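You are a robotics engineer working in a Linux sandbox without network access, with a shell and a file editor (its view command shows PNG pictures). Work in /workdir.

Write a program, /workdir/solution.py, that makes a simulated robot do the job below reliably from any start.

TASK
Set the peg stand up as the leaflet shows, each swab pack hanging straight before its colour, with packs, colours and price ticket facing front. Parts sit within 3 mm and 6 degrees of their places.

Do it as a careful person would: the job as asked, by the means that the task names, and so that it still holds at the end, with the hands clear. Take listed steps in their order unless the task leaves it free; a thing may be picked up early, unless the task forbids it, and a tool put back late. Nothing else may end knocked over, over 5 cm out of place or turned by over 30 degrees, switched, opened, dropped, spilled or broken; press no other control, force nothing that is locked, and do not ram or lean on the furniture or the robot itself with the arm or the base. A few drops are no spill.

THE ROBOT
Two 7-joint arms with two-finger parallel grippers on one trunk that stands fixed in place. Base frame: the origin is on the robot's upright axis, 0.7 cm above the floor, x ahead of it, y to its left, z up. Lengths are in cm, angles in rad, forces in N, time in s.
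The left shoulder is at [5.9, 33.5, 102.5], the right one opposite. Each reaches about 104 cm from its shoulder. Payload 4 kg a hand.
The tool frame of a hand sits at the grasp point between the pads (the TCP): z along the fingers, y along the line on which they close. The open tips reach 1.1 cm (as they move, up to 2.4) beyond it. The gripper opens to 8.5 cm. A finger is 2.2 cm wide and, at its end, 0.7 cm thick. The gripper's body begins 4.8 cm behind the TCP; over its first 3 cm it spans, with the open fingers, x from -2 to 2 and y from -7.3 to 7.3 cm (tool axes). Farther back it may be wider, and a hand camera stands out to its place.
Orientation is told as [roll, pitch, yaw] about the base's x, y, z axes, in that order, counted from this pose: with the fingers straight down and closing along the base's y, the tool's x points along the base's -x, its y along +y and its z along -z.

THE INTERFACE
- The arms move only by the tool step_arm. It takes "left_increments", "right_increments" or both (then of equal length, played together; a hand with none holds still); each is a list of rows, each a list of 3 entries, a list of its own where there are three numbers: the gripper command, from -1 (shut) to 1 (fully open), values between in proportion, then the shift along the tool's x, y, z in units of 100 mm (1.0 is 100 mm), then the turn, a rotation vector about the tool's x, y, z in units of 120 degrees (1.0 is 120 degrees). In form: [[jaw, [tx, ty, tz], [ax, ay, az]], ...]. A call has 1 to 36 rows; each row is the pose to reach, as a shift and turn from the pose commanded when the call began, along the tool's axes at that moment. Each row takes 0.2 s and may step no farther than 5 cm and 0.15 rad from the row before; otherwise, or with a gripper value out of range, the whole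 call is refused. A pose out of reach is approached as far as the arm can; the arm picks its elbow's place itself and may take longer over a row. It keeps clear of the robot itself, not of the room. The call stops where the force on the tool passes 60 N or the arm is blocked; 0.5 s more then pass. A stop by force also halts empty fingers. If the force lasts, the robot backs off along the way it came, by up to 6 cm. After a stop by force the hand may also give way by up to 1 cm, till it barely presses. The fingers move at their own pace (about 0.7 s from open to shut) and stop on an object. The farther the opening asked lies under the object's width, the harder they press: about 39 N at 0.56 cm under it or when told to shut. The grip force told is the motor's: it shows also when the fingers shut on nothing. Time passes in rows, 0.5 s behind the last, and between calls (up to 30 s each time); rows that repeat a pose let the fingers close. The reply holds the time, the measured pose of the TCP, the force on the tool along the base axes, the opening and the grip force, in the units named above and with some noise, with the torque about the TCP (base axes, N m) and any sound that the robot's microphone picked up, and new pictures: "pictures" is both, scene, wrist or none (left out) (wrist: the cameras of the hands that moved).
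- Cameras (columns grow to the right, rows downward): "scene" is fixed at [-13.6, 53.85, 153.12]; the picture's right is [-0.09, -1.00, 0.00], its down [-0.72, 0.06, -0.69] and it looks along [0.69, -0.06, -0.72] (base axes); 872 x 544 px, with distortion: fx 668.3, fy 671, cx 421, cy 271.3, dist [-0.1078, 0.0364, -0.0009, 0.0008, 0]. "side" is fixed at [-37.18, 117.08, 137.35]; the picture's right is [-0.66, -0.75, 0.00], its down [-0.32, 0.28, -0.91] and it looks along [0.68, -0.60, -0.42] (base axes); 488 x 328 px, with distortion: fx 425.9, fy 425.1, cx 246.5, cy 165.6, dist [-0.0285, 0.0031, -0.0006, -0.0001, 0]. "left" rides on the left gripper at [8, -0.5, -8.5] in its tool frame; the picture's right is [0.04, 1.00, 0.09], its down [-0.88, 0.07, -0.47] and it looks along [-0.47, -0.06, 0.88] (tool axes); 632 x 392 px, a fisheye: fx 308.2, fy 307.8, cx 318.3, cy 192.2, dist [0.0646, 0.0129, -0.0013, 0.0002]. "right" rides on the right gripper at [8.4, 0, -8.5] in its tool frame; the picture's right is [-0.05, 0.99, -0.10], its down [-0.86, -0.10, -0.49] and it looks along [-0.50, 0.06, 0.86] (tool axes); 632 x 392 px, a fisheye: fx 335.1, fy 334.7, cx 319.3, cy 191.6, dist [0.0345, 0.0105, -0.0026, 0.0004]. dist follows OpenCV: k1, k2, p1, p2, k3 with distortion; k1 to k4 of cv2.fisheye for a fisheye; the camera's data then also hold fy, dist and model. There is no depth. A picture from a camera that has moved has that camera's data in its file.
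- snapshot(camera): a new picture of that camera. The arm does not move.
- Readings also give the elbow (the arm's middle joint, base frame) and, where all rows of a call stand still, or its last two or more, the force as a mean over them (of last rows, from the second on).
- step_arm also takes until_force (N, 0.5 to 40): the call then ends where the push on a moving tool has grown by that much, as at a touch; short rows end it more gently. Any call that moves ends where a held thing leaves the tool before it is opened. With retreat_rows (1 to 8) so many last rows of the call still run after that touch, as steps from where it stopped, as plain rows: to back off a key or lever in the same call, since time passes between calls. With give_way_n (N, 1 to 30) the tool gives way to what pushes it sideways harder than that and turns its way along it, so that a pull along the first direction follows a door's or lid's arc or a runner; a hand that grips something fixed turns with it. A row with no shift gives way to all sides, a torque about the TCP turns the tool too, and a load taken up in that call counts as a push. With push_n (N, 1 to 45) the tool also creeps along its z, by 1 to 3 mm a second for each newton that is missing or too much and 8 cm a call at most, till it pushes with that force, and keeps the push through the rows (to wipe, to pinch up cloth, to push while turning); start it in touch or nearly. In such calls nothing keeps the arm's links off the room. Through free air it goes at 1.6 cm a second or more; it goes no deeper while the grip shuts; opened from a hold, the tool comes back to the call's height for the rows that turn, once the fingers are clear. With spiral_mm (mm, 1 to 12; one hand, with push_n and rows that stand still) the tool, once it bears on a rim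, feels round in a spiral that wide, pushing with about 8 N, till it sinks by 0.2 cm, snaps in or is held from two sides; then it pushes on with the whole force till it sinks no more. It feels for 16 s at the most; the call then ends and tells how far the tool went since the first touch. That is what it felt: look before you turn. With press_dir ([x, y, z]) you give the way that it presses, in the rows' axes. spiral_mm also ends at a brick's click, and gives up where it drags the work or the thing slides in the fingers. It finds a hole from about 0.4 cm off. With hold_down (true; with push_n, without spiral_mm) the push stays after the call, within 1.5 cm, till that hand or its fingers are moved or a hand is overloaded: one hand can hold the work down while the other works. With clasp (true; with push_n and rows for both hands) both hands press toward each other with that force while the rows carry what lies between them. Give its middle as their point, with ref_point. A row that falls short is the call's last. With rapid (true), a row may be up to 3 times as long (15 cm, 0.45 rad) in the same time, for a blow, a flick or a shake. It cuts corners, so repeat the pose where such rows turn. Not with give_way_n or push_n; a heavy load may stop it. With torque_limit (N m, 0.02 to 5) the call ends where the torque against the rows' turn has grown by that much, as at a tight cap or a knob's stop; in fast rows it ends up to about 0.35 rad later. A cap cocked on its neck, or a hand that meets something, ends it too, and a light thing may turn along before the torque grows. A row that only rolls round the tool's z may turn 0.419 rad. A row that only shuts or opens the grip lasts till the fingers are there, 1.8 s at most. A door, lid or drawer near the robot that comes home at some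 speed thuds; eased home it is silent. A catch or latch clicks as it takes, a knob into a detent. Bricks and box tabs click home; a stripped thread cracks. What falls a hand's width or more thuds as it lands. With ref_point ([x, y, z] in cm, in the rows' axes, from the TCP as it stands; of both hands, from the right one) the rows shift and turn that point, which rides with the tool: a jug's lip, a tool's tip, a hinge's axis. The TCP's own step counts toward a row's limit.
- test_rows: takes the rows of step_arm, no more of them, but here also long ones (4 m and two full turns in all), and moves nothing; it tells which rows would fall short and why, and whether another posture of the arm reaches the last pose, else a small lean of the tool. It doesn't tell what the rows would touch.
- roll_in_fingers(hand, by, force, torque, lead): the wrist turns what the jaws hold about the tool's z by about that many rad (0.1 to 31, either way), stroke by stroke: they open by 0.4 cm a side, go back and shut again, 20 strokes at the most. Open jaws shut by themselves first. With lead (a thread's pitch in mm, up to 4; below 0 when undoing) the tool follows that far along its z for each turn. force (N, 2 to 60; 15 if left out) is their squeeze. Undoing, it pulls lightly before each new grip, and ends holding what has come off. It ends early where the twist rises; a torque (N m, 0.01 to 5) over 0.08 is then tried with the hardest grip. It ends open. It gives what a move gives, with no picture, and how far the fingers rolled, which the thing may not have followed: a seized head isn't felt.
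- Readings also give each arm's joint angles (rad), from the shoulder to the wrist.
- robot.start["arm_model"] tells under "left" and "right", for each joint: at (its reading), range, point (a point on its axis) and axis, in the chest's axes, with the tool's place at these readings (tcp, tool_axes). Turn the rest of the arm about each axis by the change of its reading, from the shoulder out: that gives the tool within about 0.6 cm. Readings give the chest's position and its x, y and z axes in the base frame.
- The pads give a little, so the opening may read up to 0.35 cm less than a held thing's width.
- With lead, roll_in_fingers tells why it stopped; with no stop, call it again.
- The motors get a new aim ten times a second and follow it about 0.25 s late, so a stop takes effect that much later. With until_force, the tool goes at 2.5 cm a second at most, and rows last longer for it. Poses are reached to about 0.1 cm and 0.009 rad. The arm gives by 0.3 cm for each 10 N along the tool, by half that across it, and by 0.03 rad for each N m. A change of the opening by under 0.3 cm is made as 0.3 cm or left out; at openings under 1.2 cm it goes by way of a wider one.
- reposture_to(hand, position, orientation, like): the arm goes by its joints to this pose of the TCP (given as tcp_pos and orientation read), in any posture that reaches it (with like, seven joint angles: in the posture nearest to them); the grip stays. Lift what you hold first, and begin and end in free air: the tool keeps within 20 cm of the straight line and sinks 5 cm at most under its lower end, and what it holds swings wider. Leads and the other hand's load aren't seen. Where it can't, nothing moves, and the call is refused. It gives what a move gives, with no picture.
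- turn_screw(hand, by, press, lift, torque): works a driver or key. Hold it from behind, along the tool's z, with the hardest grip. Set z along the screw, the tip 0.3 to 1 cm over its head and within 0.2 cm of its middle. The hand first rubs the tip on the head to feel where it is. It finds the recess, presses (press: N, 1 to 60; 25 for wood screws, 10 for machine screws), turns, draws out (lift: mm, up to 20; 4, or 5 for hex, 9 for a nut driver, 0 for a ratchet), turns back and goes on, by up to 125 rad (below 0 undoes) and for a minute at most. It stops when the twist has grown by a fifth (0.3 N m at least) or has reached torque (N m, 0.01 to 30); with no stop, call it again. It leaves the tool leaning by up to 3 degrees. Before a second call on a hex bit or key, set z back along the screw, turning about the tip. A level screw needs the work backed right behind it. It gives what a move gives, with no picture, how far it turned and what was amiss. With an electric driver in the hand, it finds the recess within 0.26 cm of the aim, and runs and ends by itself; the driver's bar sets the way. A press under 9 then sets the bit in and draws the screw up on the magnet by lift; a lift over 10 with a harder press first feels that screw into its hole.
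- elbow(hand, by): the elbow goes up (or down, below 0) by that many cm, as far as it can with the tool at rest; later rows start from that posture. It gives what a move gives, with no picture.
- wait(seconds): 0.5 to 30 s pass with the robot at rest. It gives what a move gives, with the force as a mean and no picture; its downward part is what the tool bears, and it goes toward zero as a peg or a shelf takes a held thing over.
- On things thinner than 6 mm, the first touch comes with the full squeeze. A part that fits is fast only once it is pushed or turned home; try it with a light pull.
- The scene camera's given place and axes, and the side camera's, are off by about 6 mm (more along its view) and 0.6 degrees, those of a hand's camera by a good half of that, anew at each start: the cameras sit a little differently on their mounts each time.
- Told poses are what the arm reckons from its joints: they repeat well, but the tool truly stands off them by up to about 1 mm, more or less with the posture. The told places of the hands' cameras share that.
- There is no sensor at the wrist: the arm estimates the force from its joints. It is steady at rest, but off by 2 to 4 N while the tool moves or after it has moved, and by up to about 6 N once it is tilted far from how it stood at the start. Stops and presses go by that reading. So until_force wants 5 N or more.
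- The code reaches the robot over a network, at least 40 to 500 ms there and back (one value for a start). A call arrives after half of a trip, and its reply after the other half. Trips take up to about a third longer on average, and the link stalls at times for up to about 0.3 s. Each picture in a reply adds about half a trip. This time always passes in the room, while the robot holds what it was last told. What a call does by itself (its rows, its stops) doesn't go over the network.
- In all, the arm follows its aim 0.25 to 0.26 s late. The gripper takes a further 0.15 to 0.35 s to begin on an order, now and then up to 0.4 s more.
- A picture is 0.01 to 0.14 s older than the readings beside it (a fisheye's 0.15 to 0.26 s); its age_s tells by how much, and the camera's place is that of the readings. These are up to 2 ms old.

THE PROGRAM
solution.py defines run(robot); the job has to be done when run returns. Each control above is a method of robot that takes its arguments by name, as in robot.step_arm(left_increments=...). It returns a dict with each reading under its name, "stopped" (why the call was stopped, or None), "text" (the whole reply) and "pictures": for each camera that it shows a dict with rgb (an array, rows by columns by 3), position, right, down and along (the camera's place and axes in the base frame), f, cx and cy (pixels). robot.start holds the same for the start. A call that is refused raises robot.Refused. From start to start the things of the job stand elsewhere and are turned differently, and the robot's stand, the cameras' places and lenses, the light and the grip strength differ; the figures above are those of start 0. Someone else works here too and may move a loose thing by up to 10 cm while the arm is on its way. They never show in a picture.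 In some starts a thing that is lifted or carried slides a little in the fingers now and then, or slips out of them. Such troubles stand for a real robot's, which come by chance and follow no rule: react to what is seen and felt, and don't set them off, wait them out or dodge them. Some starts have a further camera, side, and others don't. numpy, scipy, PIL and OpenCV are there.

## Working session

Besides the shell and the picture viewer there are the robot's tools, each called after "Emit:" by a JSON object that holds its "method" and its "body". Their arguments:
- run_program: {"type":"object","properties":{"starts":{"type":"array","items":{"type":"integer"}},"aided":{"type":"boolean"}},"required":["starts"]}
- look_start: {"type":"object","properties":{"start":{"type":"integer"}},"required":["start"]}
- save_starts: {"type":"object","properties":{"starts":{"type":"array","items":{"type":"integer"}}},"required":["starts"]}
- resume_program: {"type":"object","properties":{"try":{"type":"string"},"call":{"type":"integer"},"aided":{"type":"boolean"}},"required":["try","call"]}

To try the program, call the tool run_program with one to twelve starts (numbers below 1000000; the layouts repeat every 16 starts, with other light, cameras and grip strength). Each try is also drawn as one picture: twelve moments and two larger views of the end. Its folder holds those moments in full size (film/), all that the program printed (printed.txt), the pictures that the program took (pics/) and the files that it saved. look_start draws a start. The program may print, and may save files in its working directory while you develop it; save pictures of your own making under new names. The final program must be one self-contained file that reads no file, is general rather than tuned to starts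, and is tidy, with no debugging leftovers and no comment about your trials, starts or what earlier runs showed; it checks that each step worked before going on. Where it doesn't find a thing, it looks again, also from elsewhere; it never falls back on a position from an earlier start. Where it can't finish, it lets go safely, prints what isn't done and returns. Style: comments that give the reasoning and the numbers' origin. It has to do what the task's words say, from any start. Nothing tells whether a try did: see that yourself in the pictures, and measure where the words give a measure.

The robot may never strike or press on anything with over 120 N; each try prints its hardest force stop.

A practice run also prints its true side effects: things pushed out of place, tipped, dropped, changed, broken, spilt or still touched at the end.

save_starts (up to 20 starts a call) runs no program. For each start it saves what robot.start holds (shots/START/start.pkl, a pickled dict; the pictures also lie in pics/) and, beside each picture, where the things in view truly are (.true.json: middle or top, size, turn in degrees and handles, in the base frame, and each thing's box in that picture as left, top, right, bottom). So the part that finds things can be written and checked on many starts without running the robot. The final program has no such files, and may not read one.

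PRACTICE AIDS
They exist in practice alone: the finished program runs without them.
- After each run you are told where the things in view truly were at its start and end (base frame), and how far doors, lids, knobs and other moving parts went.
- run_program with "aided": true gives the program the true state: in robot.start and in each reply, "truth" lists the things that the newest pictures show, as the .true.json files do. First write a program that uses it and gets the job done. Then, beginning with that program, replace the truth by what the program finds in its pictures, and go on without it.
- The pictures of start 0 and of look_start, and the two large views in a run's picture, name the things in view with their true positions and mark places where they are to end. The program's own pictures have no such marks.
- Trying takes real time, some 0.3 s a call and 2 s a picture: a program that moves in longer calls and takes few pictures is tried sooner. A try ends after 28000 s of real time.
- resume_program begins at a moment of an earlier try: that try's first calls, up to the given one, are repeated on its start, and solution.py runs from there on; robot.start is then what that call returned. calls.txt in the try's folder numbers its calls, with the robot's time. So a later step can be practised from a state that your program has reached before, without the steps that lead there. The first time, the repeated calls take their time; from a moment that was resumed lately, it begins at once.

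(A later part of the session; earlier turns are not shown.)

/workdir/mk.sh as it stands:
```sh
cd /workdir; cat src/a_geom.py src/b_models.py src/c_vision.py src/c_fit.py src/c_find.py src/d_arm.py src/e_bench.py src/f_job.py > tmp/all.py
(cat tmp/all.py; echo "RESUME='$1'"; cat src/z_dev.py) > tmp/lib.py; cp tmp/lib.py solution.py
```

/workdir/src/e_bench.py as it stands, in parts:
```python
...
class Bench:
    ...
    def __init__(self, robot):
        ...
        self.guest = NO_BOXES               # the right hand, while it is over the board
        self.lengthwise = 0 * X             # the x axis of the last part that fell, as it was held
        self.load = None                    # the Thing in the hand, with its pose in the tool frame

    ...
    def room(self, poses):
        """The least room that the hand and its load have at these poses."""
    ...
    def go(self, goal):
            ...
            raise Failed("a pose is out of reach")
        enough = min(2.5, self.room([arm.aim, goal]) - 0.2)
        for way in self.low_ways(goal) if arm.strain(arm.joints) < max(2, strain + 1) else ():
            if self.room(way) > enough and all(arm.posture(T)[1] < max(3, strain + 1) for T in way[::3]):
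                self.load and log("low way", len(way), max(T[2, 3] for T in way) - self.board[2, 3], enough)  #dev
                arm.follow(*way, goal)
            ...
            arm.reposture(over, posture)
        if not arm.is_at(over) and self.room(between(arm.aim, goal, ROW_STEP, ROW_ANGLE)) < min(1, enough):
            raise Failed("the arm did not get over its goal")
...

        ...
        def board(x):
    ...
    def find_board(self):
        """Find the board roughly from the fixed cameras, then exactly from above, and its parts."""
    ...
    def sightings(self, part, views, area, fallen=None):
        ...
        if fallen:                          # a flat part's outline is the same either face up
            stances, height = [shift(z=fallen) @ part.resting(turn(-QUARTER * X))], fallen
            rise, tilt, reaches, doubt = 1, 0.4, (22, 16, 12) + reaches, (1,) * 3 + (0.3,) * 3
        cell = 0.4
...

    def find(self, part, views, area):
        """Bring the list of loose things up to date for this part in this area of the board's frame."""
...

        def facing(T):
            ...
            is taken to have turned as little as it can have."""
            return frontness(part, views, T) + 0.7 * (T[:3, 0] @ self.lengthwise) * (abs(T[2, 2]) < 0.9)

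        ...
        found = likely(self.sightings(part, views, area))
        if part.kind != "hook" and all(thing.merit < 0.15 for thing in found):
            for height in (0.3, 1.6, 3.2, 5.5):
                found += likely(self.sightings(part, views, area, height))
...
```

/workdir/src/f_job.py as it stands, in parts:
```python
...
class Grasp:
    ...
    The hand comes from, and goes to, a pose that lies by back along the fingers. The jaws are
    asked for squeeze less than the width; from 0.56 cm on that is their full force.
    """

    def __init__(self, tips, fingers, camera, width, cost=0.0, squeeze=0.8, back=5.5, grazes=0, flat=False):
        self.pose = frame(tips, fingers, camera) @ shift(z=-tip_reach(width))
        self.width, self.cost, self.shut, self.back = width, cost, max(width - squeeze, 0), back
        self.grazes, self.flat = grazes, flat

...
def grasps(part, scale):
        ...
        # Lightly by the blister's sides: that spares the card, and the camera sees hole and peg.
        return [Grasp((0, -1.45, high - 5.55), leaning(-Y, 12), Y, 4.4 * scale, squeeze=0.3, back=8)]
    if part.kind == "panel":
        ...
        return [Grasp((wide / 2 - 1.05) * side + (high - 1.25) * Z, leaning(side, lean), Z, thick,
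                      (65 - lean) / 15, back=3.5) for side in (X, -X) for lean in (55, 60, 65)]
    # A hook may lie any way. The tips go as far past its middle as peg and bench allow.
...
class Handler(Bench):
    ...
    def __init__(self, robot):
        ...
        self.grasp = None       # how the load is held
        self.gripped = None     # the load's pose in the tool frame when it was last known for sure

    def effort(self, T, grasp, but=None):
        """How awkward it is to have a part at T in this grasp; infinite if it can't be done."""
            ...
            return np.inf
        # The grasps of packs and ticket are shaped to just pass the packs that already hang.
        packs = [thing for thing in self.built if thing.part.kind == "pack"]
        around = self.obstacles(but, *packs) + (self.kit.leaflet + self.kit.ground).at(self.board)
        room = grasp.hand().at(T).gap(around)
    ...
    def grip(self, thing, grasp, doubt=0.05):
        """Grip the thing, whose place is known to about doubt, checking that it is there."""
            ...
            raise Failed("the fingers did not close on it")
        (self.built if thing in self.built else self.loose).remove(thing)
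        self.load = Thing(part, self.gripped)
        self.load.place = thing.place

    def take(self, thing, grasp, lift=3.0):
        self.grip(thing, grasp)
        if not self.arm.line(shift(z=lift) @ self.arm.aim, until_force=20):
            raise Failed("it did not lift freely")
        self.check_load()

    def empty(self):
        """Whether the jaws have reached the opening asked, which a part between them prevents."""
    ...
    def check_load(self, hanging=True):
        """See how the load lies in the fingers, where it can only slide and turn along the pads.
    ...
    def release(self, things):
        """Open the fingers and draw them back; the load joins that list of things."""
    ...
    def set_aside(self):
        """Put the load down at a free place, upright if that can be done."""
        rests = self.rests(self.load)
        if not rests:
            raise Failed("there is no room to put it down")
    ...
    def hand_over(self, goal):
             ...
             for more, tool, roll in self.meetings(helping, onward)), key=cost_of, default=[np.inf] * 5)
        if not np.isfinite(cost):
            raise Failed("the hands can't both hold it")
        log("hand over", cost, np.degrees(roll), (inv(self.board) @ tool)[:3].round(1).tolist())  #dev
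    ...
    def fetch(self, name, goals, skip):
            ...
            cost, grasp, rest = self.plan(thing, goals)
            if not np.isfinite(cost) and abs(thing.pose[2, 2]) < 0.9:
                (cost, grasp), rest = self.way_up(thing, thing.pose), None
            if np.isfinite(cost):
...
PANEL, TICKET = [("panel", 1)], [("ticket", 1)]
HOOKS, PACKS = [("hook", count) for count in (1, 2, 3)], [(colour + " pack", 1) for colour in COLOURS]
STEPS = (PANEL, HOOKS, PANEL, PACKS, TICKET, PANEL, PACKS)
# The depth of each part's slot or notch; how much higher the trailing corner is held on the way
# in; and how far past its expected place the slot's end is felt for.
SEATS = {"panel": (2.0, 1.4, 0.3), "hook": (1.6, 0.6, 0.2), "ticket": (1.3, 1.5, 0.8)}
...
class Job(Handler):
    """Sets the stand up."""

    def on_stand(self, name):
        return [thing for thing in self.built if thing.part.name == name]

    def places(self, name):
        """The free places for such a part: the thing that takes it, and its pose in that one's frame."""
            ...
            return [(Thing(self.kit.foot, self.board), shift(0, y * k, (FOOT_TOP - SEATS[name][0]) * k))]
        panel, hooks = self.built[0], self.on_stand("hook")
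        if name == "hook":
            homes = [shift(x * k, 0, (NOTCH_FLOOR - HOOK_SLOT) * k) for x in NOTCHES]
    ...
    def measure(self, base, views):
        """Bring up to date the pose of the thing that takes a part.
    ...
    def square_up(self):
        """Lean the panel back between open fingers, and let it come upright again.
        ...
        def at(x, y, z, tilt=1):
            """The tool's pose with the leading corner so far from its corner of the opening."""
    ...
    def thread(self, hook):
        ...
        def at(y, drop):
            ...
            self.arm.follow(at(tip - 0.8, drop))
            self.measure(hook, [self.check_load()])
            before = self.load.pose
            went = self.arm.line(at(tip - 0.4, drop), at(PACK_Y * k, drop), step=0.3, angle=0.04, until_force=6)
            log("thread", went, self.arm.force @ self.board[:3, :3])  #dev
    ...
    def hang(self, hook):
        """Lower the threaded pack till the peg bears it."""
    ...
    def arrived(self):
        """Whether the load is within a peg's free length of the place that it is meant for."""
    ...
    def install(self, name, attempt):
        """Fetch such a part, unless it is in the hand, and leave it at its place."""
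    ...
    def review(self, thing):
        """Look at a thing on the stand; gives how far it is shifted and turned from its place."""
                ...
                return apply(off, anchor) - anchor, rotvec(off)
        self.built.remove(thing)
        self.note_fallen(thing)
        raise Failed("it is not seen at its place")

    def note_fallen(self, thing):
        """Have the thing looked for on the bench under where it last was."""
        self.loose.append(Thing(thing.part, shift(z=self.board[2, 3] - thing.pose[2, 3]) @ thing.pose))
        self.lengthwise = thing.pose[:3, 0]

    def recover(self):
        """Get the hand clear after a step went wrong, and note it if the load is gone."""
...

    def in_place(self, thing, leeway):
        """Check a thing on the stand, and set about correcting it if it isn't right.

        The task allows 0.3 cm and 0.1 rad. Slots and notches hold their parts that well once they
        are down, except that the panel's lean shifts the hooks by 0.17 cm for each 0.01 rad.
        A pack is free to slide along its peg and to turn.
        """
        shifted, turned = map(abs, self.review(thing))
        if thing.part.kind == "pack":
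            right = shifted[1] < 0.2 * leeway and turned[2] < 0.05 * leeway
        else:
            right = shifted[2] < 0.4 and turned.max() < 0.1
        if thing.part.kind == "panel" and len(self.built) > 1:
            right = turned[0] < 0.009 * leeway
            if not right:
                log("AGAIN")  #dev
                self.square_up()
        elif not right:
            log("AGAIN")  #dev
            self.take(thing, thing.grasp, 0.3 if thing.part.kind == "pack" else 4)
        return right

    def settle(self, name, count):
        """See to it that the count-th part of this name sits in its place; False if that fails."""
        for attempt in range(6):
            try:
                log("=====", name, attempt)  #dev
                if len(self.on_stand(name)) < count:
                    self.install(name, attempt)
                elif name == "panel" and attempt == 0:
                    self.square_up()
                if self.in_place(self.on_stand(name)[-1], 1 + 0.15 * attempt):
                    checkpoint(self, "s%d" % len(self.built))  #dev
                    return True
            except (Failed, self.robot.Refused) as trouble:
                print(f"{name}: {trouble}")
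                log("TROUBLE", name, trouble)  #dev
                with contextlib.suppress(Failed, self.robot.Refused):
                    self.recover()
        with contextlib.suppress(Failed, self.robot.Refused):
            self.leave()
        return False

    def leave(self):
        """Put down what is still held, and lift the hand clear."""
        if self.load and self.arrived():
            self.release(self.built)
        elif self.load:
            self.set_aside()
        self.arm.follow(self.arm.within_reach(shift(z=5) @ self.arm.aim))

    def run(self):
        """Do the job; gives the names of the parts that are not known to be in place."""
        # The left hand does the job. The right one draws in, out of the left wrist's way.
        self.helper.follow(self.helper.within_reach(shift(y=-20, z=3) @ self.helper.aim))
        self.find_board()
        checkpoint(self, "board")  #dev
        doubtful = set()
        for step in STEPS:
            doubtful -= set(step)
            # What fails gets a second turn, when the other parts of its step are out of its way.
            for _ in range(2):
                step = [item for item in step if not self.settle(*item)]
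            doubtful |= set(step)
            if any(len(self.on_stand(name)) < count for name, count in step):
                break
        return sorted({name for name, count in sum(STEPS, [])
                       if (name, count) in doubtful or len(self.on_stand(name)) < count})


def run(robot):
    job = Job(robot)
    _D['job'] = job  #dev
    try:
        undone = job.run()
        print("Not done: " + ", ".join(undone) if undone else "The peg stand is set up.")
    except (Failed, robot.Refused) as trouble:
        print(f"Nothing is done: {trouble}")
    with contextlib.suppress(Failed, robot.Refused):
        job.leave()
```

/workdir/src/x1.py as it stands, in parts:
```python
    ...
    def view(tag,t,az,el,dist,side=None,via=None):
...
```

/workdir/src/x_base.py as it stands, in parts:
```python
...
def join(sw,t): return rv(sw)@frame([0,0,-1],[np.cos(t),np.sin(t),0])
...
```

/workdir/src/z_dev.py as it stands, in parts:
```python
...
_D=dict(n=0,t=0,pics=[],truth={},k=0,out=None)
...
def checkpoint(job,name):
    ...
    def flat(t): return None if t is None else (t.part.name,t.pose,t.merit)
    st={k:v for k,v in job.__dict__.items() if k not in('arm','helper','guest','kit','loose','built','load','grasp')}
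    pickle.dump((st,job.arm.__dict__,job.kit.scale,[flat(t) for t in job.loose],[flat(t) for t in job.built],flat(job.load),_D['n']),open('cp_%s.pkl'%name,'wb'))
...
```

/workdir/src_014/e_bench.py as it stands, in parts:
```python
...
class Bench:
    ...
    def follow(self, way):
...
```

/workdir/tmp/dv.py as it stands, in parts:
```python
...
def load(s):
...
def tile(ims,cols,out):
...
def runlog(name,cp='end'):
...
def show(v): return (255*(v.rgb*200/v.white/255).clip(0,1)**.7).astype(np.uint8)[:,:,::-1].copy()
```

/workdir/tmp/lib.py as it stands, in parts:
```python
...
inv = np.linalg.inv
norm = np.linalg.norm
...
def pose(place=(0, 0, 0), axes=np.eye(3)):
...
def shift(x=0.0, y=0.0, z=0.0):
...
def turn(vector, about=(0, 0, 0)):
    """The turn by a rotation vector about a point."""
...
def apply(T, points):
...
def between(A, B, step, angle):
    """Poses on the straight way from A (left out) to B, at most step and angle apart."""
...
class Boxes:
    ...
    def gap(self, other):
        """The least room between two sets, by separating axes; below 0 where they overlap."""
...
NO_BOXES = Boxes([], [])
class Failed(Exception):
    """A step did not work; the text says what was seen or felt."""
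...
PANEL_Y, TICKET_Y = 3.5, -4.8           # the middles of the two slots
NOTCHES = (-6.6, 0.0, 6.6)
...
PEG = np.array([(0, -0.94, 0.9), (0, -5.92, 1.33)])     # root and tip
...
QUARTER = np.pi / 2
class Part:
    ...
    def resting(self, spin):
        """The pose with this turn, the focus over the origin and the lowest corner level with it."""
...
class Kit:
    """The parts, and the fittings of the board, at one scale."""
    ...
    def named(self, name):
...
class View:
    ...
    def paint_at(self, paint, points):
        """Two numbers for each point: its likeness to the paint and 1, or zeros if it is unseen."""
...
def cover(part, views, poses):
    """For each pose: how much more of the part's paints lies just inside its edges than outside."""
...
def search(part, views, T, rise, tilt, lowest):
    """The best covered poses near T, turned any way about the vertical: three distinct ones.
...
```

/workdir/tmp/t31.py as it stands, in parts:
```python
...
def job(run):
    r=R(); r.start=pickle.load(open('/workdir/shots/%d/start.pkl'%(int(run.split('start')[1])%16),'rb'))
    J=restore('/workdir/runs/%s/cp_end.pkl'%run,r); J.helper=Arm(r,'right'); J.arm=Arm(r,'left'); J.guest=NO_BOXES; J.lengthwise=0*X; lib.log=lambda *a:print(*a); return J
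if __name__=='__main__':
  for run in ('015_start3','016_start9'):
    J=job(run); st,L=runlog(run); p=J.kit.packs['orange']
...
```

```bash
cd /workdir && python tmp/fin.py '019*'; sed -n '/===== blue/,/there is no way/p' runs/019_start10/dbg.txt | grep -v "busy\|^      \[" | cut -c1-190 | head -100
```

```text
019_start10  ba(0,-1,-1;y0 t1) ho(1,-3,-3;y0 t4) ho(0,0,-1;y0 t0) ho(-1,-3,-3;y0 t4) bl(-5,-3,-2;y3 t8) gr-- or(-1,-1,-2;y0 t5) pr-- 
       pa:T-0.0e ho:e ho:e ho:e pa: bl:! bl:t gr:! gr:t! gr:! gr:! gr:! gr:! or:! or:t gr:! gr:! gr:! gr:! gr:! gr:!
[173 337s] ===== blue pack 0
[180 350s] #46 found blue pack m0.29 [17.88 -7.13 -0.01] [-0.5  0.1  0.2] 0.836 [0.29, 0.29, 0.28] ERR [ 0.   -0.09 -0.05] yaw -39/-39.0 tilt 1/0
[180 350s] plan [0.231] 
[180 350s] chosen 0 1.162 None
[183 356s] #47 hover blue pack m1.00 [17.88 -7.16 -0.  ] [-0.5  0.1  0.2] 0.718 [0.474] 2.0 [-0.019 -0.024  0.007] ERR [ 0.   -0.12 -0.04] yaw -39/-39.0 tilt 0/0
[185 362s] gripped 4.08 4.178 [ 1.8 -2.2  3.2]
[187 364s] #48 load blue pack m0.54 [17.66 -6.91  2.82] [1.3 0.4 0.2] [-0.01  0.    0.11] [-0.1  2.   0. ] 0 4.12 ERR [-0.04 -0.06 -0.25] yaw -39/-39.0 tilt 1/1
[187 364s] low way 8 14.206 0.855
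[188 367s] DROPPED blue 9 9 [-6.559 -4.928  7.128]
[190 370s] TROUBLE blue pack the arm dropped it (dev)
[192 373s] ===== blue pack 1
[198 381s] #49 found blue pack m0.59 [-11.02  -7.13   1.7 ] [ 90.6 -20.1 -20.6] 0.847 [0.59, 0.59, 0.59] ERR [-0.04 -0.06  0.08] yaw -65/-64.0 tilt 92/90
[206 399s] #50 found blue pack m0.69 [-11.06  -7.09   1.39] [ 87.9 -20.8 -19.6] 0.873 [0.69, 0.69, 0.69] ERR [-0.08 -0.06 -0.02] yaw -65/-64.0 tilt 90/90
[206 399s] plan [inf] 
[206 399s] chosen 0 inf None
[210 412s] #51 hover blue pack m1.00 [-11.06  -7.12   1.38] [ 87.9 -20.7 -19.6] 0.958 [0.769] 2.0 [-0.015 -0.029 -0.009] ERR [-0.07 -0.1  -0.02] yaw -65/-64.0 tilt 90/90
[212 417s] gripped 5.24 5.317 [-0.5  1.   2.4]
[214 419s] #52 load blue pack m0.80 [-11.17  -6.98   4.4 ] [ 88.5 -20.7 -20. ] [-0.16  0.   -0.06] [-0.1 -0.7  0.3] 0 5.24 ERR [-0.07 -0.1  -0.05] yaw -65/-65.0 tilt 90/90
[214 419s] hand over 2.519 -120.0 [[0.9, 0.2, -0.4, 20.0], [0.4, 0.1, 0.9, -10.0], [0.3, -1.0, 0.0, 26.0]]
[215 427s] reposture [ 0.897  0.199  1.052  1.995 -0.161  0.483 -0.393] [ 0.095  0.136  0.1    1.97   0.279  0.493 -0.822] True
[218 432s] #53 load blue pack m0.91 [18.34 -9.58 25.62] [  4.2  96.1 126. ] [-0.32 -0.01  0.08] [-0.   5.5  0.1] 0 5.24 ERR [0.07 0.12 0.07] yaw 122/122.0 tilt 73/73
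[219 434s] reposture [-0.55   0.127 -0.059  1.71   0.007  1.302 -2.655] [-0.479  0.982 -0.1    1.978 -0.943 -1.609  1.429] False
[224 452s] helper 1.52 1.519 [-0.1  0.9 -1.6]
[231 467s] reposture [-0.461  0.464  0.487  1.339 -0.927  1.866 -1.604] [-0.943  0.463 -0.3    1.321 -0.674  1.657 -1.807] True
[234 471s] #54 hover blue pack m1.00 [20.06 -8.44 23.95] [-62.2 -21.3  86.2] 0.748 [0.531] 2.0 [ 0.03   0.039 -0.073] ERR [-0.16  0.04  0.13] yaw 44/43.0 tilt 59/59
[236 477s] gripped 4.12 4.178 [-0.3  0.9  2.3]
[238 480s] reposture [-0.778  1.045 -0.532  1.993 -0.771 -1.873 -0.421] [-0.557  0.126 -0.068  1.712  0.01   1.302 -2.658] False
[240 490s] #55 load blue pack m0.76 [20.27 -8.56 23.9 ] [-62.3 -21.3  86.4] [-0.09 -0.02  0.26] [-0.1 -0.2  0.1] 0 4.12 ERR [ 0.05  0.06 -0.03] yaw 44/44.0 tilt 59/59
[243 498s] #56 load blue pack m0.69 [-6.29 -4.93  6.91] [ 4.3 -0.1  0.2] [-0.08 -0.02  0.58] [-0.1 -0.5  0. ] 0 4.08 ERR [ 0.03 -0.02  0.1 ] yaw -39/-39.0 tilt 4/5
[245 499s] #57 load blue pack m0.69 [-6.38 -2.26  7.23] [4.8 0.2 0.2] [-0.08 -0.    0.58] [-0.1 -0.4  0. ] 0 4.08 ERR [ 0.04 -0.04  0.1 ] yaw -39/-39.0 tilt 5/5
[245 499s] #58 base hook m1.00 [-6.31  3.19 15.3 ] [ 0.4  0.9 -0.7] 0.568 ERR [-0.09 -0.12 -0.07] yaw -40/-39.0 tilt 1/0
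[246 502s] thread True [ 1.535 -1.588 -0.4  ]
[247 502s] #59 load blue pack m0.76 [-6.44  1.1   6.9 ] [4.8 0.2 0.1] [-0.14 -0.03  0.65] [-0.1 -0.5  0.1] 1 4.08 ERR [ 0.03 -0.11 -0.03] yaw -39/-39.0 tilt 5/5
[247 502s] #60 base hook m1.00 [-6.33  3.29 15.31] [ 0.4  0.9 -0.7] 0.414 ERR [-0.11 -0.02 -0.07] yaw -40/-39.0 tilt 1/0
[248 504s] lowered [ 0.861 -0.591  0.6  ]
[255 512s] #61 base hook m1.00 [-6.32  3.13 15.32] [ 0.6  0.9 -0.9] 0.621 ERR [-0.03 -0.12  0.03] yaw -40/-39.0 tilt 1/3
[255 512s] #62 review blue pack m1.00 [-6.26  1.25  6.53] [ 4.9  0.1 -0.3] 0.427 [0.305] [ 0.1   0.11 -0.04] [-0.1  0.1 -0.3] ERR [ 0.04 -0.09 -0.09] yaw -39/-39.0 tilt 5/5
[255 512s] CHECKPOINT s5 cpu 31
[255 512s] ===== green pack 0
[262 524s] #63 found green pack m0.38 [28.73  0.05 -0.05] [0.1 0.  0. ] 0.925 [0.38, 0.38, 0.35] ERR [-0.01 -0.04 -0.1 ] yaw -39/-39.0 tilt 0/0
[262 524s] plan [0.215] 
[262 524s] chosen 0 1.072 None
[265 529s] #64 hover green pack m1.00 [28.71  0.08 -0.06] [ 0. -0.  0.] 0.768 [0.507] 2.0 [-0.004  0.034 -0.001] ERR [-0.04 -0.01 -0.1 ] yaw -39/-39.0 tilt 0/0
[267 534s] gripped 4.08 4.178 [-2.5 -1.  -0.6]
[269 536s] #65 load green pack m0.73 [28.67 -0.03  2.95] [-0.1 -0.1 -0.1] [ 0.04 -0.    0.06] [-0.1  0.1 -0. ] 0 4.08 ERR [-0.   -0.05 -0.1 ] yaw -39/-39.0 tilt 0/0
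[269 536s] low way 15 14.177 0.793
[270 540s] DROPPED green 13 16 [ 2.387 -4.438  7.278]
[272 543s] TROUBLE green pack the arm dropped it (dev)
[274 546s] ===== green pack 1
[280 553s] #66 found green pack m0.06 [10.15 -1.9   5.65] [-20.7 -88.2  20.8] 0.368 [0.06] ERR [ 2.43  0.27 -1.21] yaw 51/-39.0 tilt 90/27
[287 567s] #67 found green pack m0.32 [ 2.47 -4.55  2.07] [-26.8   0.1   0.4] 0.78 [0.32, 0.15, 0.08] ERR [ 0.06  0.04 -0.05] yaw -38/-39.0 tilt 27/27
[287 567s] plan [inf] 
[287 567s] chosen 0 inf None
[291 575s] #68 hover green pack m1.00 [ 2.43 -4.52  2.08] [-26.8   0.1   0.4] 0.782 [0.486] 2.0 [-0.011  0.042  0.007] ERR [ 0.02  0.07 -0.04] yaw -38/-39.0 tilt 27/27
[293 580s] gripped 4.12 4.178 [2.3 1.5 0.2]
[295 581s] #69 load green pack m0.92 [ 2.45 -4.52  5.08] [-27.    0.3   0.4] [ 0.03 -0.01  0.08] [-0.   0.2  0.1] 0 4.12 ERR [-0.01  0.02 -0.04] yaw -39/-39.0 tilt 27/27
[295 581s] hand over 1.06 -45.0 [[0.7, 0.7, -0.1, 20.0], [0.0, 0.0, 1.0, -10.0], [0.7, -0.7, 0.0, 26.0]]
[296 588s]    >> None ['heard: thud']
[298 588s] #70 load green pack m0.53 [19.32 -7.64 24.05] [-37.9  35.3 -80.9] [ 0.35 -0.01  0.68] [-0.  -1.9  0. ] 2 4.12 ERR [ 0.44  0.02 -0.62] yaw -125/-125.0 tilt 47/56
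[299 590s] reposture [-0.482  0.126  0.019  1.714 -0.003  1.299 -2.642] [-0.947  0.835  0.     2.351 -0.013 -1.614  0.824] False
[304 608s] helper 1.56 1.519 [-2.1 -0.8 -0.9]
[312 617s] #71 hover green pack m1.00 [20.54 -7.4  23.94] [ -1.7   1.8 -85.5] 0.522 [0.484] 2.0 [ 0.05   0.142 -0.036] ERR [-0.1  -0.11  0.01] yaw -124/-124.0 tilt 2/3
[314 623s] gripped 4.2 4.178 [-0.6  0.2  0.6]
[316 626s] reposture [-1.143  0.838 -0.269  2.36  -0.002 -1.6    0.241] [-0.482  0.126  0.017  1.714 -0.002  1.299 -2.644] False
[318 636s] #72 load green pack m0.61 [20.44 -7.42 23.97] [ -2.6   2.9 -85.6] [0.02 0.05 0.02] [ 0.1 -1.4 -0. ] 0 4.2 ERR [-0.01 -0.08  0.15] yaw -124/-124.0 tilt 4/3
[321 642s] #73 load green pack m0.59 [-0.06 -5.38  7.01] [4.5 0.2 0. ] [ 0.01  0.04 -0.02] [ 0.1 -1.6 -0.1] 0 4.12 ERR [ 0.07 -0.12  0.09] yaw -39/-38.0 tilt 5/6
[323 643s] #74 load green pack m0.60 [-0.12 -2.67  7.05] [4.7 0.3 0. ] [-0.05  0.03  0.02] [ 0.1 -1.4 -0. ] 0 4.12 ERR [ 0.01 -0.12  0.03] yaw -39/-38.0 tilt 5/6
[323 643s] #75 base hook m1.00 [-0.14  3.48 15.31] [ 0.1  0.4 -0.3] 0.251 ERR [6.15 0.24 0.05] yaw -39/-39.0 tilt 0/3
[324 647s] thread True [-1.611  0.885  0.6  ]
[325 647s] #76 load green pack m0.72 [-0.09  1.09  6.89] [5.  0.4 0.1] [-0.05  0.05  0.09] [ 0.3 -1.2 -0.1] 1 4.12 ERR [ 0.08 -0.1   0.07] yaw -39/-38.0 tilt 5/6
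[325 647s] #77 base hook m1.00 [-0.11  2.89 15.31] [2.8 0.4 0.7] 0.346 ERR [-6.21 -0.44 -0.17] yaw -38/-39.0 tilt 3/0
[326 648s] lowered [-1.427  1.932  1.1  ]
[333 656s] #78 base hook m1.00 [ 0.02  3.32 15.32] [ 1.7  0.4 -0. ] 0.136 ERR [-6.12  0.03 -0.11] yaw -39/-39.0 tilt 2/0
[333 656s] #79 review green pack m1.00 [-0.05  0.91  6.5 ] [ 5. -0.  1.] 0.068 [0.044] [ 0.01 -0.22  0.01] [0. 0. 1.] ERR [1.87 0.39 4.17] yaw -38/-56.0 tilt 5/12
[337 662s] #80 base hook m1.00 [-0.08  3.32 15.33] [1.7 0.4 0.1] 0.115 ERR [ 6.18  0.11 -0.  ] yaw -39/-39.0 tilt 2/3
[337 662s] #81 review green pack m1.00 [-0.04  0.98  6.5 ] [ 5.  -0.   1.4] 0.041 [0.134] [ 0.02 -0.15  0.  ] [0.  0.  1.4] ERR [1.89 0.46 4.18] yaw -37/-56.0 tilt 5/12
[337 662s] TROUBLE green pack it is not seen at its place
[339 664s] ===== green pack 2
[348 683s] #82 found green pack m0.07 [-1.92 -1.24  2.47] [ -0.1   0.  -17.1] 0.449 [0.07, 0.07] ERR [-0.2  -1.26  0.23] yaw -56/-56.0 tilt 0/12
[348 683s] plan [inf] 
[348 683s] chosen 0 inf None
[348 683s] TROUBLE green pack there is no way to take it as it stands
```

```bash
cd /workdir && grep -n "review panel\|===== panel\|low way\|REFUSED" runs/019_start10/dbg.txt | cut -c1-200 | head -30; sed -n '/===== orange pack 0/,/CHECKPOINT/p' runs/019_start10/dbg.txt | grep "DROPPED\|found\|hand over\|drag\|review" | cut -c1-190; python - <<'E'
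import pickle
L=pickle.load(open('/workdir/runs/019_start10/log.pkl','rb')); last=None
for e in L:
    for t in e['truth']:
        if t['name']=='back panel' and (t['centre'],t['tilt'])!=last and e['n']>60: last=(t['centre'],t['tilt']); print(e['n'],last,end='; ')
E
```

```text
40:[31 64s] ===== panel 0
52:[44 85s] low way 26 24.28 0.619
65:[63 120s] #14 review panel m1.00 [-0.18  3.33  0.53] [ 0.   0.1 -0. ] 0.684 [0.241] [-0.13 -0.03 -0.04] [ 0.   0.1 -0.1] ERR [-0.09  0.01 -0.01] yaw -39/-39.0 tilt 0/0
76:[77 146s] low way 18 25.376 1.854
120:[144 270s] low way 23 25.349 2.252
134:[162 308s] ===== panel 0
137:[173 337s] #45 review panel m1.00 [-0.05  3.11  0.56] [-0.2 -0.1 -0.5] 0.656 [0.272] [ 0.01 -0.17 -0.01] [-0.2 -0.1 -0.6] ERR [-0.   -0.17  0.01] yaw -39/-39.0 tilt 0/0
151:[187 364s] low way 8 14.206 0.855
207:[269 536s] low way 15 14.177 0.793
325:[458 908s] low way 11 14.117 0.876
350:[485 950s] low way 12 27.918 1.396
358:[507 1002s] low way 20 31.655 2.5
[450 895s] #95 found orange pack m0.24 [17.86  7.11 -0.02] [ 0.1 -0.   0.7] 0.749 [0.24, 0.23, 0.23] ERR [ 0.02 -0.   -0.07] yaw -38/-38.0 tilt 0/0
[459 910s] DROPPED orange 3 12 [18.16   3.856  6.966]
[471 927s] #98 found orange pack m0.36 [18.11  2.61  1.54] [87.1  0.3  1.7] 0.659 [0.36, 0.36, 0.36] ERR [ 0.03 -0.09  0.18] yaw -38/-38.0 tilt 87/89
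[477 936s] #99 found orange pack m0.67 [18.14  2.52  1.47] [88.2  1.2  0.6] 0.918 [0.67, 0.67, 0.66] ERR [ 0.03 -0.18  0.01] yaw -38/-38.0 tilt 88/89
[485 950s] hand over 0.985 90.0 [[-1.0, -0.0, -0.1, 20.0], [-0.1, -0.0, 1.0, -10.0], [-0.0, 1.0, 0.0, 26.0]]
[521 1022s] #111 review orange pack m1.00 [6.1  1.09 6.49] [ 5.3 -0.1  0.4] 0.44 [0.364] [-0.08  0.08 -0.  ] [ 0.3 -0.1  0.4] ERR [-0.03 -0.15 -0.04] yaw -38/-39.0 tilt 5/5
61 ([45.2, 56.0, 83.2], 0); 88 ([45.3, 56.0, 83.2], 0); 93 ([45.2, 56.0, 83.2], 0); 123 ([45.2, 56.1, 83.2], 0); 144 ([45.2, 56.0, 83.2], 0); 155 ([45.2, 56.1, 83.2], 0); 160 ([45.2, 56.0, 83.2], 0); 298 ([45.1, 56.0, 83.2], 0); 515 ([45.1, 55.9, 83.2], 1); 
```

```bash
cd /workdir/tmp && cat > t32.py <<'E'
from dv import *
import glob,re
for d in sorted(glob.glob('/workdir/runs/01[459]_*')):
    name=d.split('/')[-1]; st,L=runlog(name); kit=Kit(st['k']); B=st['board']; out=[]
    for l in open(d+'/dbg.txt'):
        m=re.match(r'\[(\d+) .*base hook m1.00 \[(.*?)\] \[(.*?)\] (\S+)',l)
        if not m: continue
        e=[e for e in L if e['n']==int(m[1])]
        if not e: continue
        e=e[0]; T=B@pose(np.array(m[2].split(),float))@turn(np.radians(np.array(m[3].split(),float)))
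        top=apply(T,st['k']*np.array([(x,y,3.8) for x in(-.5,0,.5) for y in(-.5,0,.5)])); p=e['v'].paint_at('black',top)
        out.append('%s%.2f/%.2f/%.2f'%('R' if 'look_at' in e['tag'] else 't',float(m[4]),cover(kit.hook,[e['v']],T[None])[0],p[:,0].mean()))
    if out: print(name,*out)
E
python t32.py
```

```text
014_start1 t0.64/0.12/0.00 t0.65/0.17/1.00 R0.65/0.27/0.98 t0.47/0.28/0.00 t0.43/0.15/1.00 R0.60/0.25/0.97 t0.62/0.07/0.33 t0.29/0.18/1.00 R0.61/0.33/1.00
014_start3 t0.51/0.15/0.33 t0.45/0.17/1.00 R0.70/0.39/1.00 t0.66/0.23/0.00 t0.40/0.14/1.00 R0.86/0.34/1.00 t0.63/0.28/0.11 t0.41/0.14/1.00 R0.61/0.39/1.00
014_start4 t0.75/0.39/0.00 t0.45/0.22/1.00 R0.74/0.40/1.00 t0.67/0.40/0.00 t0.47/0.19/1.00 R0.67/0.41/1.00 t0.77/0.37/0.00 t0.44/0.15/1.00 R0.52/0.45/1.00 R0.54/0.45/1.00
014_start7 t0.65/0.45/0.67 t0.41/0.26/1.00 R0.82/0.53/1.00 t0.64/0.44/0.33 t0.43/0.28/1.00 R0.62/0.52/1.00 R0.70/0.53/1.00 R0.81/0.52/1.00 R0.71/0.54/0.99 t0.54/0.44/0.67 t0.43/0.30/1.00 R0.77/0.52/1.00 R0.74/0.52/1.00
015_start14 t0.67/0.43/0.67 t0.35/0.25/1.00 R0.76/0.51/1.00 t0.70/0.44/0.39 t0.32/0.16/1.00 R0.74/0.52/1.00 t0.59/0.44/0.67 t0.39/0.17/1.00 R0.64/0.50/1.00 R0.72/0.52/1.00 R0.77/0.56/1.00 R0.67/0.52/1.00
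015_start3 t0.51/0.17/0.33 t0.42/0.11/1.00 R0.67/0.43/1.00 R0.66/0.42/1.00 t0.65/0.03/0.00 t0.52/0.08/1.00 R0.75/0.40/1.00
019_start10 t0.57/0.40/1.00 t0.41/0.30/1.00 R0.62/0.49/1.00 t0.25/-0.01/0.00 t0.35/0.20/1.00 R0.14/0.04/0.32 R0.12/0.04/0.11 t0.57/0.40/0.33 t0.47/0.35/1.00 R0.61/0.46/1.00
```

```bash
cd /workdir/tmp && python - <<'E'
from dv import *
ims=[]
for name,ns in (('019_start10',(243,245,321,323)),):
    st,L=runlog(name); ims+=[show(e['v']) for e in L if e['n'] in ns]
st,L=runlog('015_start3'); E=[e for e in L if 'thread' in e['tag']]; ims+=[show(e['v']) for e in E[3:5]]
tile([ims[i] for i in (0,2,4,1,3,5)],3,'a.jpg')
E
```

```text
(no output)
```

View /workdir/tmp/a.jpg

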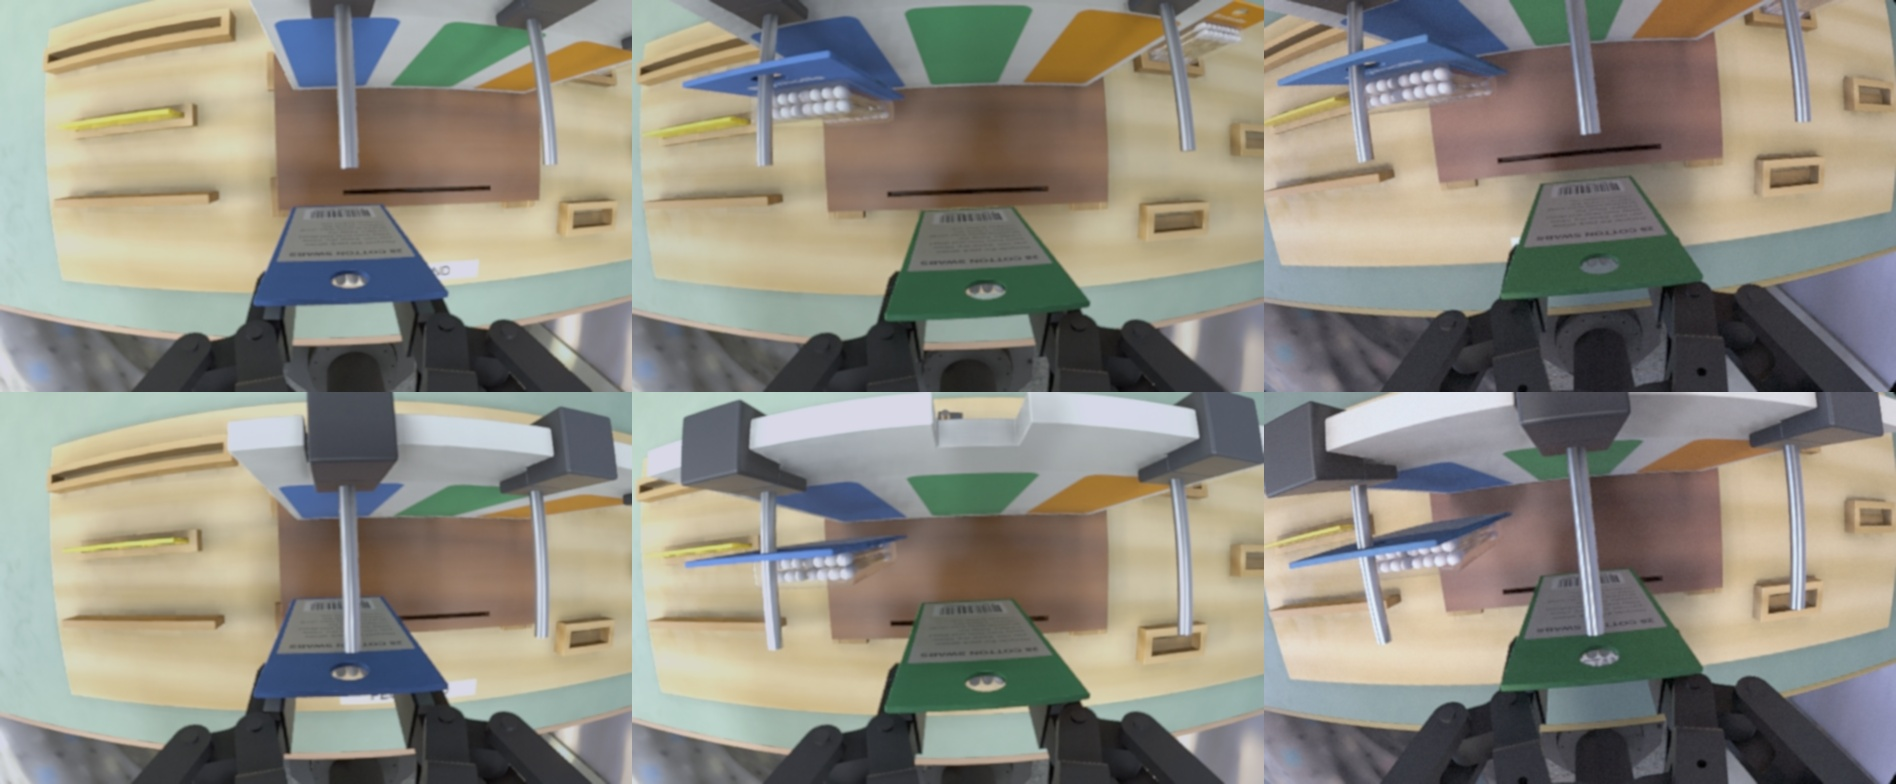

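```bash
cd /workdir/tmp && cat > t32.py <<'E'
from dv import *
import glob,re
for d in sorted(glob.glob('/workdir/runs/01[2-9]_*')):
    name=d.split('/')[-1]
    try: st,L=runlog(name)
    except Exception: continue
    k=st['k']; B=st['board']; out=[]; prev=False
    for l in open(d+'/dbg.txt'):
        if ' thread ' in l: prev=True
        if '=====' in l: prev=False
        m=re.match(r'\[(\d+) .*base hook m1.00 \[(.*?)\] \[(.*?)\] (\S+)',l)
        if not m or prev: continue
        e=[e for e in L if e['n']==int(m[1]) and 'thread' in e['tag']]
        if not e: continue
        e=e[0]; T=B@pose(np.array(m[2].split(),float))@turn(np.radians(np.array(m[3].split(),float)))
        P=np.linspace(*PEG*k,12)[5:10,None]+np.linspace(-.2,.2,5)[:,None]*X; p=e['v'].paint_at('steel',apply(T,P))
        out.append('%.2f'%p[...,0].max(1).mean())
    if out: print(name,*out)
E
python t32.py
```

```text
014_start1 0.77 0.60 0.64
014_start3 0.60 0.62 0.60
014_start4 0.96 0.95 0.96
014_start7 1.00 1.00 1.00
015_start14 0.98 0.99 0.98
015_start3 0.73 0.59
019_start10 0.99 0.08 0.95
```

```bash
cd /workdir && python - <<'E'
import sys; sys.path.insert(0,'tmp')
from sub import *
sub('f_job.py',
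# snug grasps
("squeeze=0.8, back=5.5, grazes=0, flat=False):","squeeze=0.8, back=5.5, grazes=0, flat=False, snug=False):"),
("self.grazes, self.flat = grazes, flat","self.grazes, self.flat, self.snug = grazes, flat, snug"),
('''that is their full force.
''','''that is their full force. The
    tips may reach by grazes below the part. A flat grasp only serves to pick up what has fallen;
    a snug one is shaped to just pass the packs that already hang.
'''),
("squeeze=0.3, back=8)]","squeeze=0.3, back=8, snug=True)]"),
("(65 - lean) / 15, back=3.5)","(65 - lean) / 15, back=3.5, snug=True)"),
('''        # The grasps of packs and ticket are shaped to just pass the packs that already hang.
        packs = [thing for thing in self.built if thing.part.kind == "pack"]
''','''        packs = [thing for thing in self.built if grasp.snug and thing.part.kind == "pack"]
'''),
('''        self.grip(thing, grasp)
        if not self.arm.line(shift(z=lift) @ self.arm.aim, until_force=20):
            raise Failed("it did not lift freely")
        self.check_load()
''','''        """Grip the thing and lift it; from under the pegs it is drawn forward."""
        stand = sum((other.solid for other in self.built), NO_BOXES)
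        before_stand = thing in self.loose and apply(inv(self.board), thing.middle)[1] < PANEL_Y
        self.grip(thing, grasp)

        def clear_above(out):
            body = self.body().at(pose(-out * self.board[:3, 1]) @ self.arm.aim)
            return all(body.at(shift(z=up)).gap(stand) > 0.5 for up in range(1, 20, 2))

        out = next(filter(clear_above, range(12)), 0) if before_stand else 0
        out and log("out", out)  #dev
        way = [pose(up * Z - out * self.board[:3, 1]) @ self.arm.aim for up in (0.3, lift)]
        if not self.arm.line(shift(z=0.3) @ self.arm.aim, *way, until_force=20):
            raise Failed("it did not lift freely")
        self.check_load()
'''),
('''        (self.built if thing in self.built else self.loose).remove(thing)
''','''        (self.built if thing in self.built else self.loose).remove(thing)
        self.origins.setdefault(part.name, T)
'''),
('''when it was last known for sure
''','''when it was last known for sure
        self.origins = {}       # where each kind of part was first taken from
'''),
('''        """Put the load down at a free place, upright if that can be done."""
        rests = self.rests(self.load)
''','''        """Put the load down at a free place or back in its holder, upright if that can be done."""
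        part, rests = self.load.part, self.rests(self.load)
        if part.kind != "hook" and not self.grasp.flat:
            rests = [self.origins[part.name]]
'''),
("            if not np.isfinite(cost) and abs(thing.pose[2, 2]) < 0.9:\n","            if not np.isfinite(cost):\n"),
('''            self.measure(hook, [self.check_load()])
            before = self.load.pose
''','''            view = self.check_load()
            self.measure(hook, [view])
            peg = np.linspace(*PEG * k, 12)[5:10, None] + np.linspace(-0.2 * X, 0.2 * X, 5)
            if view.paint_at("steel", apply(hook.pose, peg))[..., 0].max(1).mean() < 0.25:
                self.note_fallen(hook)
                raise Failed("its hook is no longer there")
            before = self.load.pose
'''),
('''        self.built.remove(thing)
        self.note_fallen(thing)
''','''        self.note_fallen(thing)
'''),
('''        """Have the thing looked for on the bench under where it last was."""
''','''        """Have the thing, and all that it bore, looked for on the bench under where it last was."""
        self.built = [other for other in self.built if other is not thing]
        for borne in [other for other in self.built if other.place[0] is thing]:
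            self.note_fallen(borne)
'''),
('''        panel, hooks = self.built[0], self.on_stand("hook")
''','''        panel, hooks = self.built[0], self.on_stand("hook")
'''),
)
span('f_job.py','    def settle(self, name, count):','    def leave(self):','''    def settle(self, name, count):
        """See to it that the count-th part of this name sits in its place; False if that fails."""
        for attempt in range(ATTEMPTS):
            if name.endswith("pack") and len(self.on_stand("hook")) < len(NOTCHES):
                break
            try:
                log("=====", name, attempt)  #dev
                if self.load or len(self.on_stand(name)) < count:
                    self.install(name, attempt)
                elif name == "panel" and attempt == 0 and len(self.built) > 1:
                    self.square_up()
                thing = self.on_stand(name)[:count][-1]
                if self.in_place(thing, 1 + 0.1 * attempt):
                    checkpoint(self, "s%d" % len(self.built))  #dev
                    return len(self.on_stand(name)) >= count
                if attempt < ATTEMPTS - 1:
                    self.correct(thing)
            except (Failed, self.robot.Refused) as trouble:
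                print(f"{name}: {trouble}")
                log("TROUBLE", name, trouble)  #dev
                with contextlib.suppress(Failed, self.robot.Refused):
                    self.recover()
        with contextlib.suppress(Failed, self.robot.Refused):
            self.leave()
        if self.load:
            raise Failed(f"the {name} could not be put down")
        return False

''')
span('f_job.py','    def in_place(self, thing, leeway):','    def settle(self','''    def in_place(self, thing, leeway):
        """Whether a thing on the stand is seen to sit right.

        The task allows 0.3 cm and 0.1 rad. Slots and notches hold their parts that well once they
        are down, except that the panel's lean shifts the hooks by 0.17 cm for each 0.01 rad.
        A pack is free to slide along its peg and to turn.
        """
        shifted, turned = map(abs, self.review(thing))
        if thing.part.kind == "pack":
            return shifted[1] < 0.2 * leeway and turned[2] < 0.05 * leeway
        if thing.part.kind == "panel" and len(self.built) > 1:
            return turned[0] < 0.009 * leeway
        return shifted[2] < 0.4 and turned.max() < 0.1

    def correct(self, thing):
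        """Right a laden panel; take any other thing in the hand, to be placed anew."""
        log("AGAIN")  #dev
        if thing.part.kind == "panel" and len(self.built) > 1:
            self.square_up()
        else:
            self.take(thing, thing.grasp, 0.3 if thing.part.kind == "pack" else 4)

''')
span('f_job.py','    def leave(self):',None,'''    def leave(self):
        """Put down what is still held, and lift the hand clear."""
        if self.load and self.empty():
            self.recover()
        elif self.load and self.arrived():
            self.release(self.built)
        elif self.load:
            self.set_aside()
        self.arm.follow(self.arm.within_reach(shift(z=5) @ self.arm.aim))

    def go_through(self):
        """Take the steps in turn, as far as their parts get on to the stand."""
        for step in STEPS:
            for item in step:
                (self.undone.discard if self.settle(*item) else self.undone.add)(item)
            if any(len(self.on_stand(name)) < count for name, count in step):
                return

    def run(self):
        # The left hand does the job. The right one draws in, out of the left wrist's way.
        self.helper.follow(self.helper.within_reach(shift(y=-20, z=3) @ self.helper.aim))
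        self.find_board()
        checkpoint(self, "board")  #dev
        for _ in range(3):
            if self.undone:
                self.go_through()


def run(robot):
    job = Job(robot)
    _D['job'] = job  #dev
    try:
        job.run()
    except (Failed, robot.Refused) as trouble:
        print(f"Stopped: {trouble}")
    with contextlib.suppress(Failed, robot.Refused):
        job.leave()
    undone = sorted({name for name, _ in job.undone})
    print("Not done: " + ", ".join(undone) if undone else "The peg stand is set up.")
''')
sub('f_job.py',('''    """Sets the stand up."""
''','''    """Sets the stand up."""

    def __init__(self, robot):
        super().__init__(robot)
        self.undone = set(sum(STEPS, []))
'''),('''STEPS = (PANEL, HOOKS, PANEL, PACKS, TICKET, PANEL, PACKS)
''','''STEPS = (PANEL, HOOKS, PANEL, PACKS, TICKET, PANEL, PACKS)
ATTEMPTS = 6
'''))
sub('e_bench.py',
('''        enough = min(2.5, self.room([arm.aim, goal]) - 0.2)
''','''        ends = [(T[:3, 3], self.room([T]) - 0.3) for T in (arm.aim, goal)]

        def clear(way):
            """Whether there are 2.5 cm of room, or near the ends about as much as there."""
            return all(self.room([T]) > min(2.5, *(room + 0.15 * norm(T[:3, 3] - end) for end, room in ends)) for T in way)

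'''),
("if self.room(way) > enough and all","if clear(way) and all"),
(" - self.board[2, 3], enough)  #dev"," - self.board[2, 3])  #dev"),
("and self.room(between(arm.aim, goal, ROW_STEP, ROW_ANGLE)) < min(1, enough):","and not clear(between(arm.aim, goal, ROW_STEP, ROW_ANGLE)):"),
('''            stances, height = [shift(z=fallen) @ part.resting(turn(-QUARTER * X))], fallen
''','''            leaning = np.arccos(min(fallen / part.focus[2], 0.9)) if fallen > 4 else QUARTER
            stances, height = [shift(z=fallen) @ turn(-leaning * X) @ pose(-part.focus)], fallen
'''),
("for height in (0.3, 1.6, 3.2, 5.5):","for height in (0.3, 1.6, 3.2, 5.5) + (8.5, 11.5) * (part.kind == \"pack\"):"),
("if part.kind != \"hook\" and all(thing.merit < 0.15 for thing in found):","if part.kind != \"hook\" and (part.name in self.fell or all(thing.merit < 0.15 for thing in found)):"),
("        self.lengthwise = 0 * X             # the x axis of the last part that fell, as it was held\n","        self.fell = {}                      # the parts that fell, with their x axes as they did\n"),
("(T[:3, 0] @ self.lengthwise) * (abs(T[2, 2]) < 0.9)","T[:3, 0] @ self.fell.get(part.name, 0 * X)"),
)
sub('f_job.py',("        self.lengthwise = thing.pose[:3, 0]\n","        self.fell[thing.part.name] = thing.pose[:3, 0]\n"))
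sub('z_dev.py',("'helper','guest',","'helper','guest',"))
E
sh mk.sh; cd tmp; sed -i 's/J.lengthwise=0\*X/J.fell={}/' t31.py; cat > t33.py <<'E'
from t31 import *
import sys
def test(run,name,a,b,nb,fell=True):
    J=job(run); st,L=runlog(run); J.fell={name:0*X} if fell else {}; J.built=J.built[:nb]; E=[e for e in L if a<=e['n']<=b]; lib._D['truth']=sum((e['truth'] for e in E[::-1]),[])
    lib.log=lambda *a:None if 'busy' in a[0] else print(run,*a)
    tr=[t for t in lib._D['truth'] if name.split()[0] in t['name']][0]; c=apply(inv(J.board),tr['centre'])[:2]; t=time.time()
    J.loose=[t for t in J.loose if t.part.name!=name]; J.find(J.kit.named(name),[e['v'] for e in E],c+[[-9],[12]]); print('  ',len(E),round(time.time()-t,1))
if __name__=='__main__':
  for a in (('blue pack',193,198,4),('green pack',275,280,5),('green pack',281,287,5),('green pack',340,348,5),('orange pack',464,471,5)): test('019_start10',*a)
  test('015_start3','orange pack',268,274,6); test('016_start9','orange pack',82,87,1)
E
python t33.py
```

```text
019_start10 #0 found blue pack m0.59 [-11.02  -7.13   1.7 ] [ 90.6 -20.1 -20.7] 0.8472883114963097 [0.59, 0.59, 0.59] ERR [-0.04 -0.06  0.08] yaw -65/-64.0 tilt 92/90
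   3 2.5
019_start10 #1 found green pack m0.28 [ 2.37 -4.73  2.16] [  -0.8  -43.1 -174.5] 0.7352976234908362 [0.28, 0.28, 0.28] ERR [-0.    1.11 -0.61] yaw 141/-39.0 tilt 28/27
   3 2.3
019_start10 #2 found green pack m0.32 [ 2.46 -4.56  2.05] [-26.9   0.1   0.4] 0.7826123908576872 [0.32, 0.32, 0.32] ERR [ 0.06  0.02 -0.07] yaw -38/-39.0 tilt 27/27
   3 2.5
019_start10 #3 found green pack m0.12 [-1.74 -1.23  2.06] [ -1.3  -1.4 -17.9] 0.5084550062205997 [0.12, 0.1, 0.08] ERR [-0.14 -1.12 -0.18] yaw -57/-56.0 tilt 2/12
   3 2.5
019_start10 #4 found orange pack m0.36 [18.11  2.61  1.53] [87.1  0.3  1.8] 0.6583510945365129 [0.36, 0.36, 0.36] ERR [ 0.03 -0.09  0.17] yaw -37/-38.0 tilt 87/89
   3 2.7
015_start3 #5 found orange pack m0.45 [14.12  5.41  4.06] [  29.6 -108.8  -64.6] 0.7670735173734178 [0.45, 0.45, 0.44] ERR [-0.04 -0.09  0.08] yaw -179/-179.0 tilt 104/103
   3 2.2
016_start9 #6 found orange pack m0.27 [22.48 -1.61  1.72] [90.  13.6  9.8] 0.611171537909778 [0.27, 0.27, 0.27] ERR [-0.1  -0.04  0.03] yaw -25/-26.0 tilt 91/90
   3 2.5
```

```bash
cd /workdir && python - <<'E'
import glob,re,numpy as np
D={}
for f in glob.glob('runs/01[2-9]*/dbg.txt'):
    for l in open(f):
        m=re.search(r'busy (\w+)\D*? (\S+) (\S+)$',l.replace(' pack',''))
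        if m: D.setdefault(m[1],[]).append(float(m[3]))
e=[0,.005,.008,.012,.016,.02,.025,.03,.04,.05,.06,.08,.1,.15,1]; print(e)
for k,v in D.items(): print(k,np.histogram(v,e)[0])
E
```

```text
[0, 0.005, 0.008, 0.012, 0.016, 0.02, 0.025, 0.03, 0.04, 0.05, 0.06, 0.08, 0.1, 0.15, 1]
panel [ 8 10  6  0  0  0  0  0  0  0  1  0  1 37]
blue [10 10  9  8  0  0  0  2  2  4  5  3  2  3]
green [12  7  5  1  0  4  5  8  2  0  0  2 25 21]
orange [15 17  5  1  0  0  0  1  0  0  5  9 15  5]
ticket [32 13 12 10  5  4  2  2  0  0 36  2  7  9]
hook [ 0  0  0  0  0  0  0  0  0  0  0  0  0 10]
```

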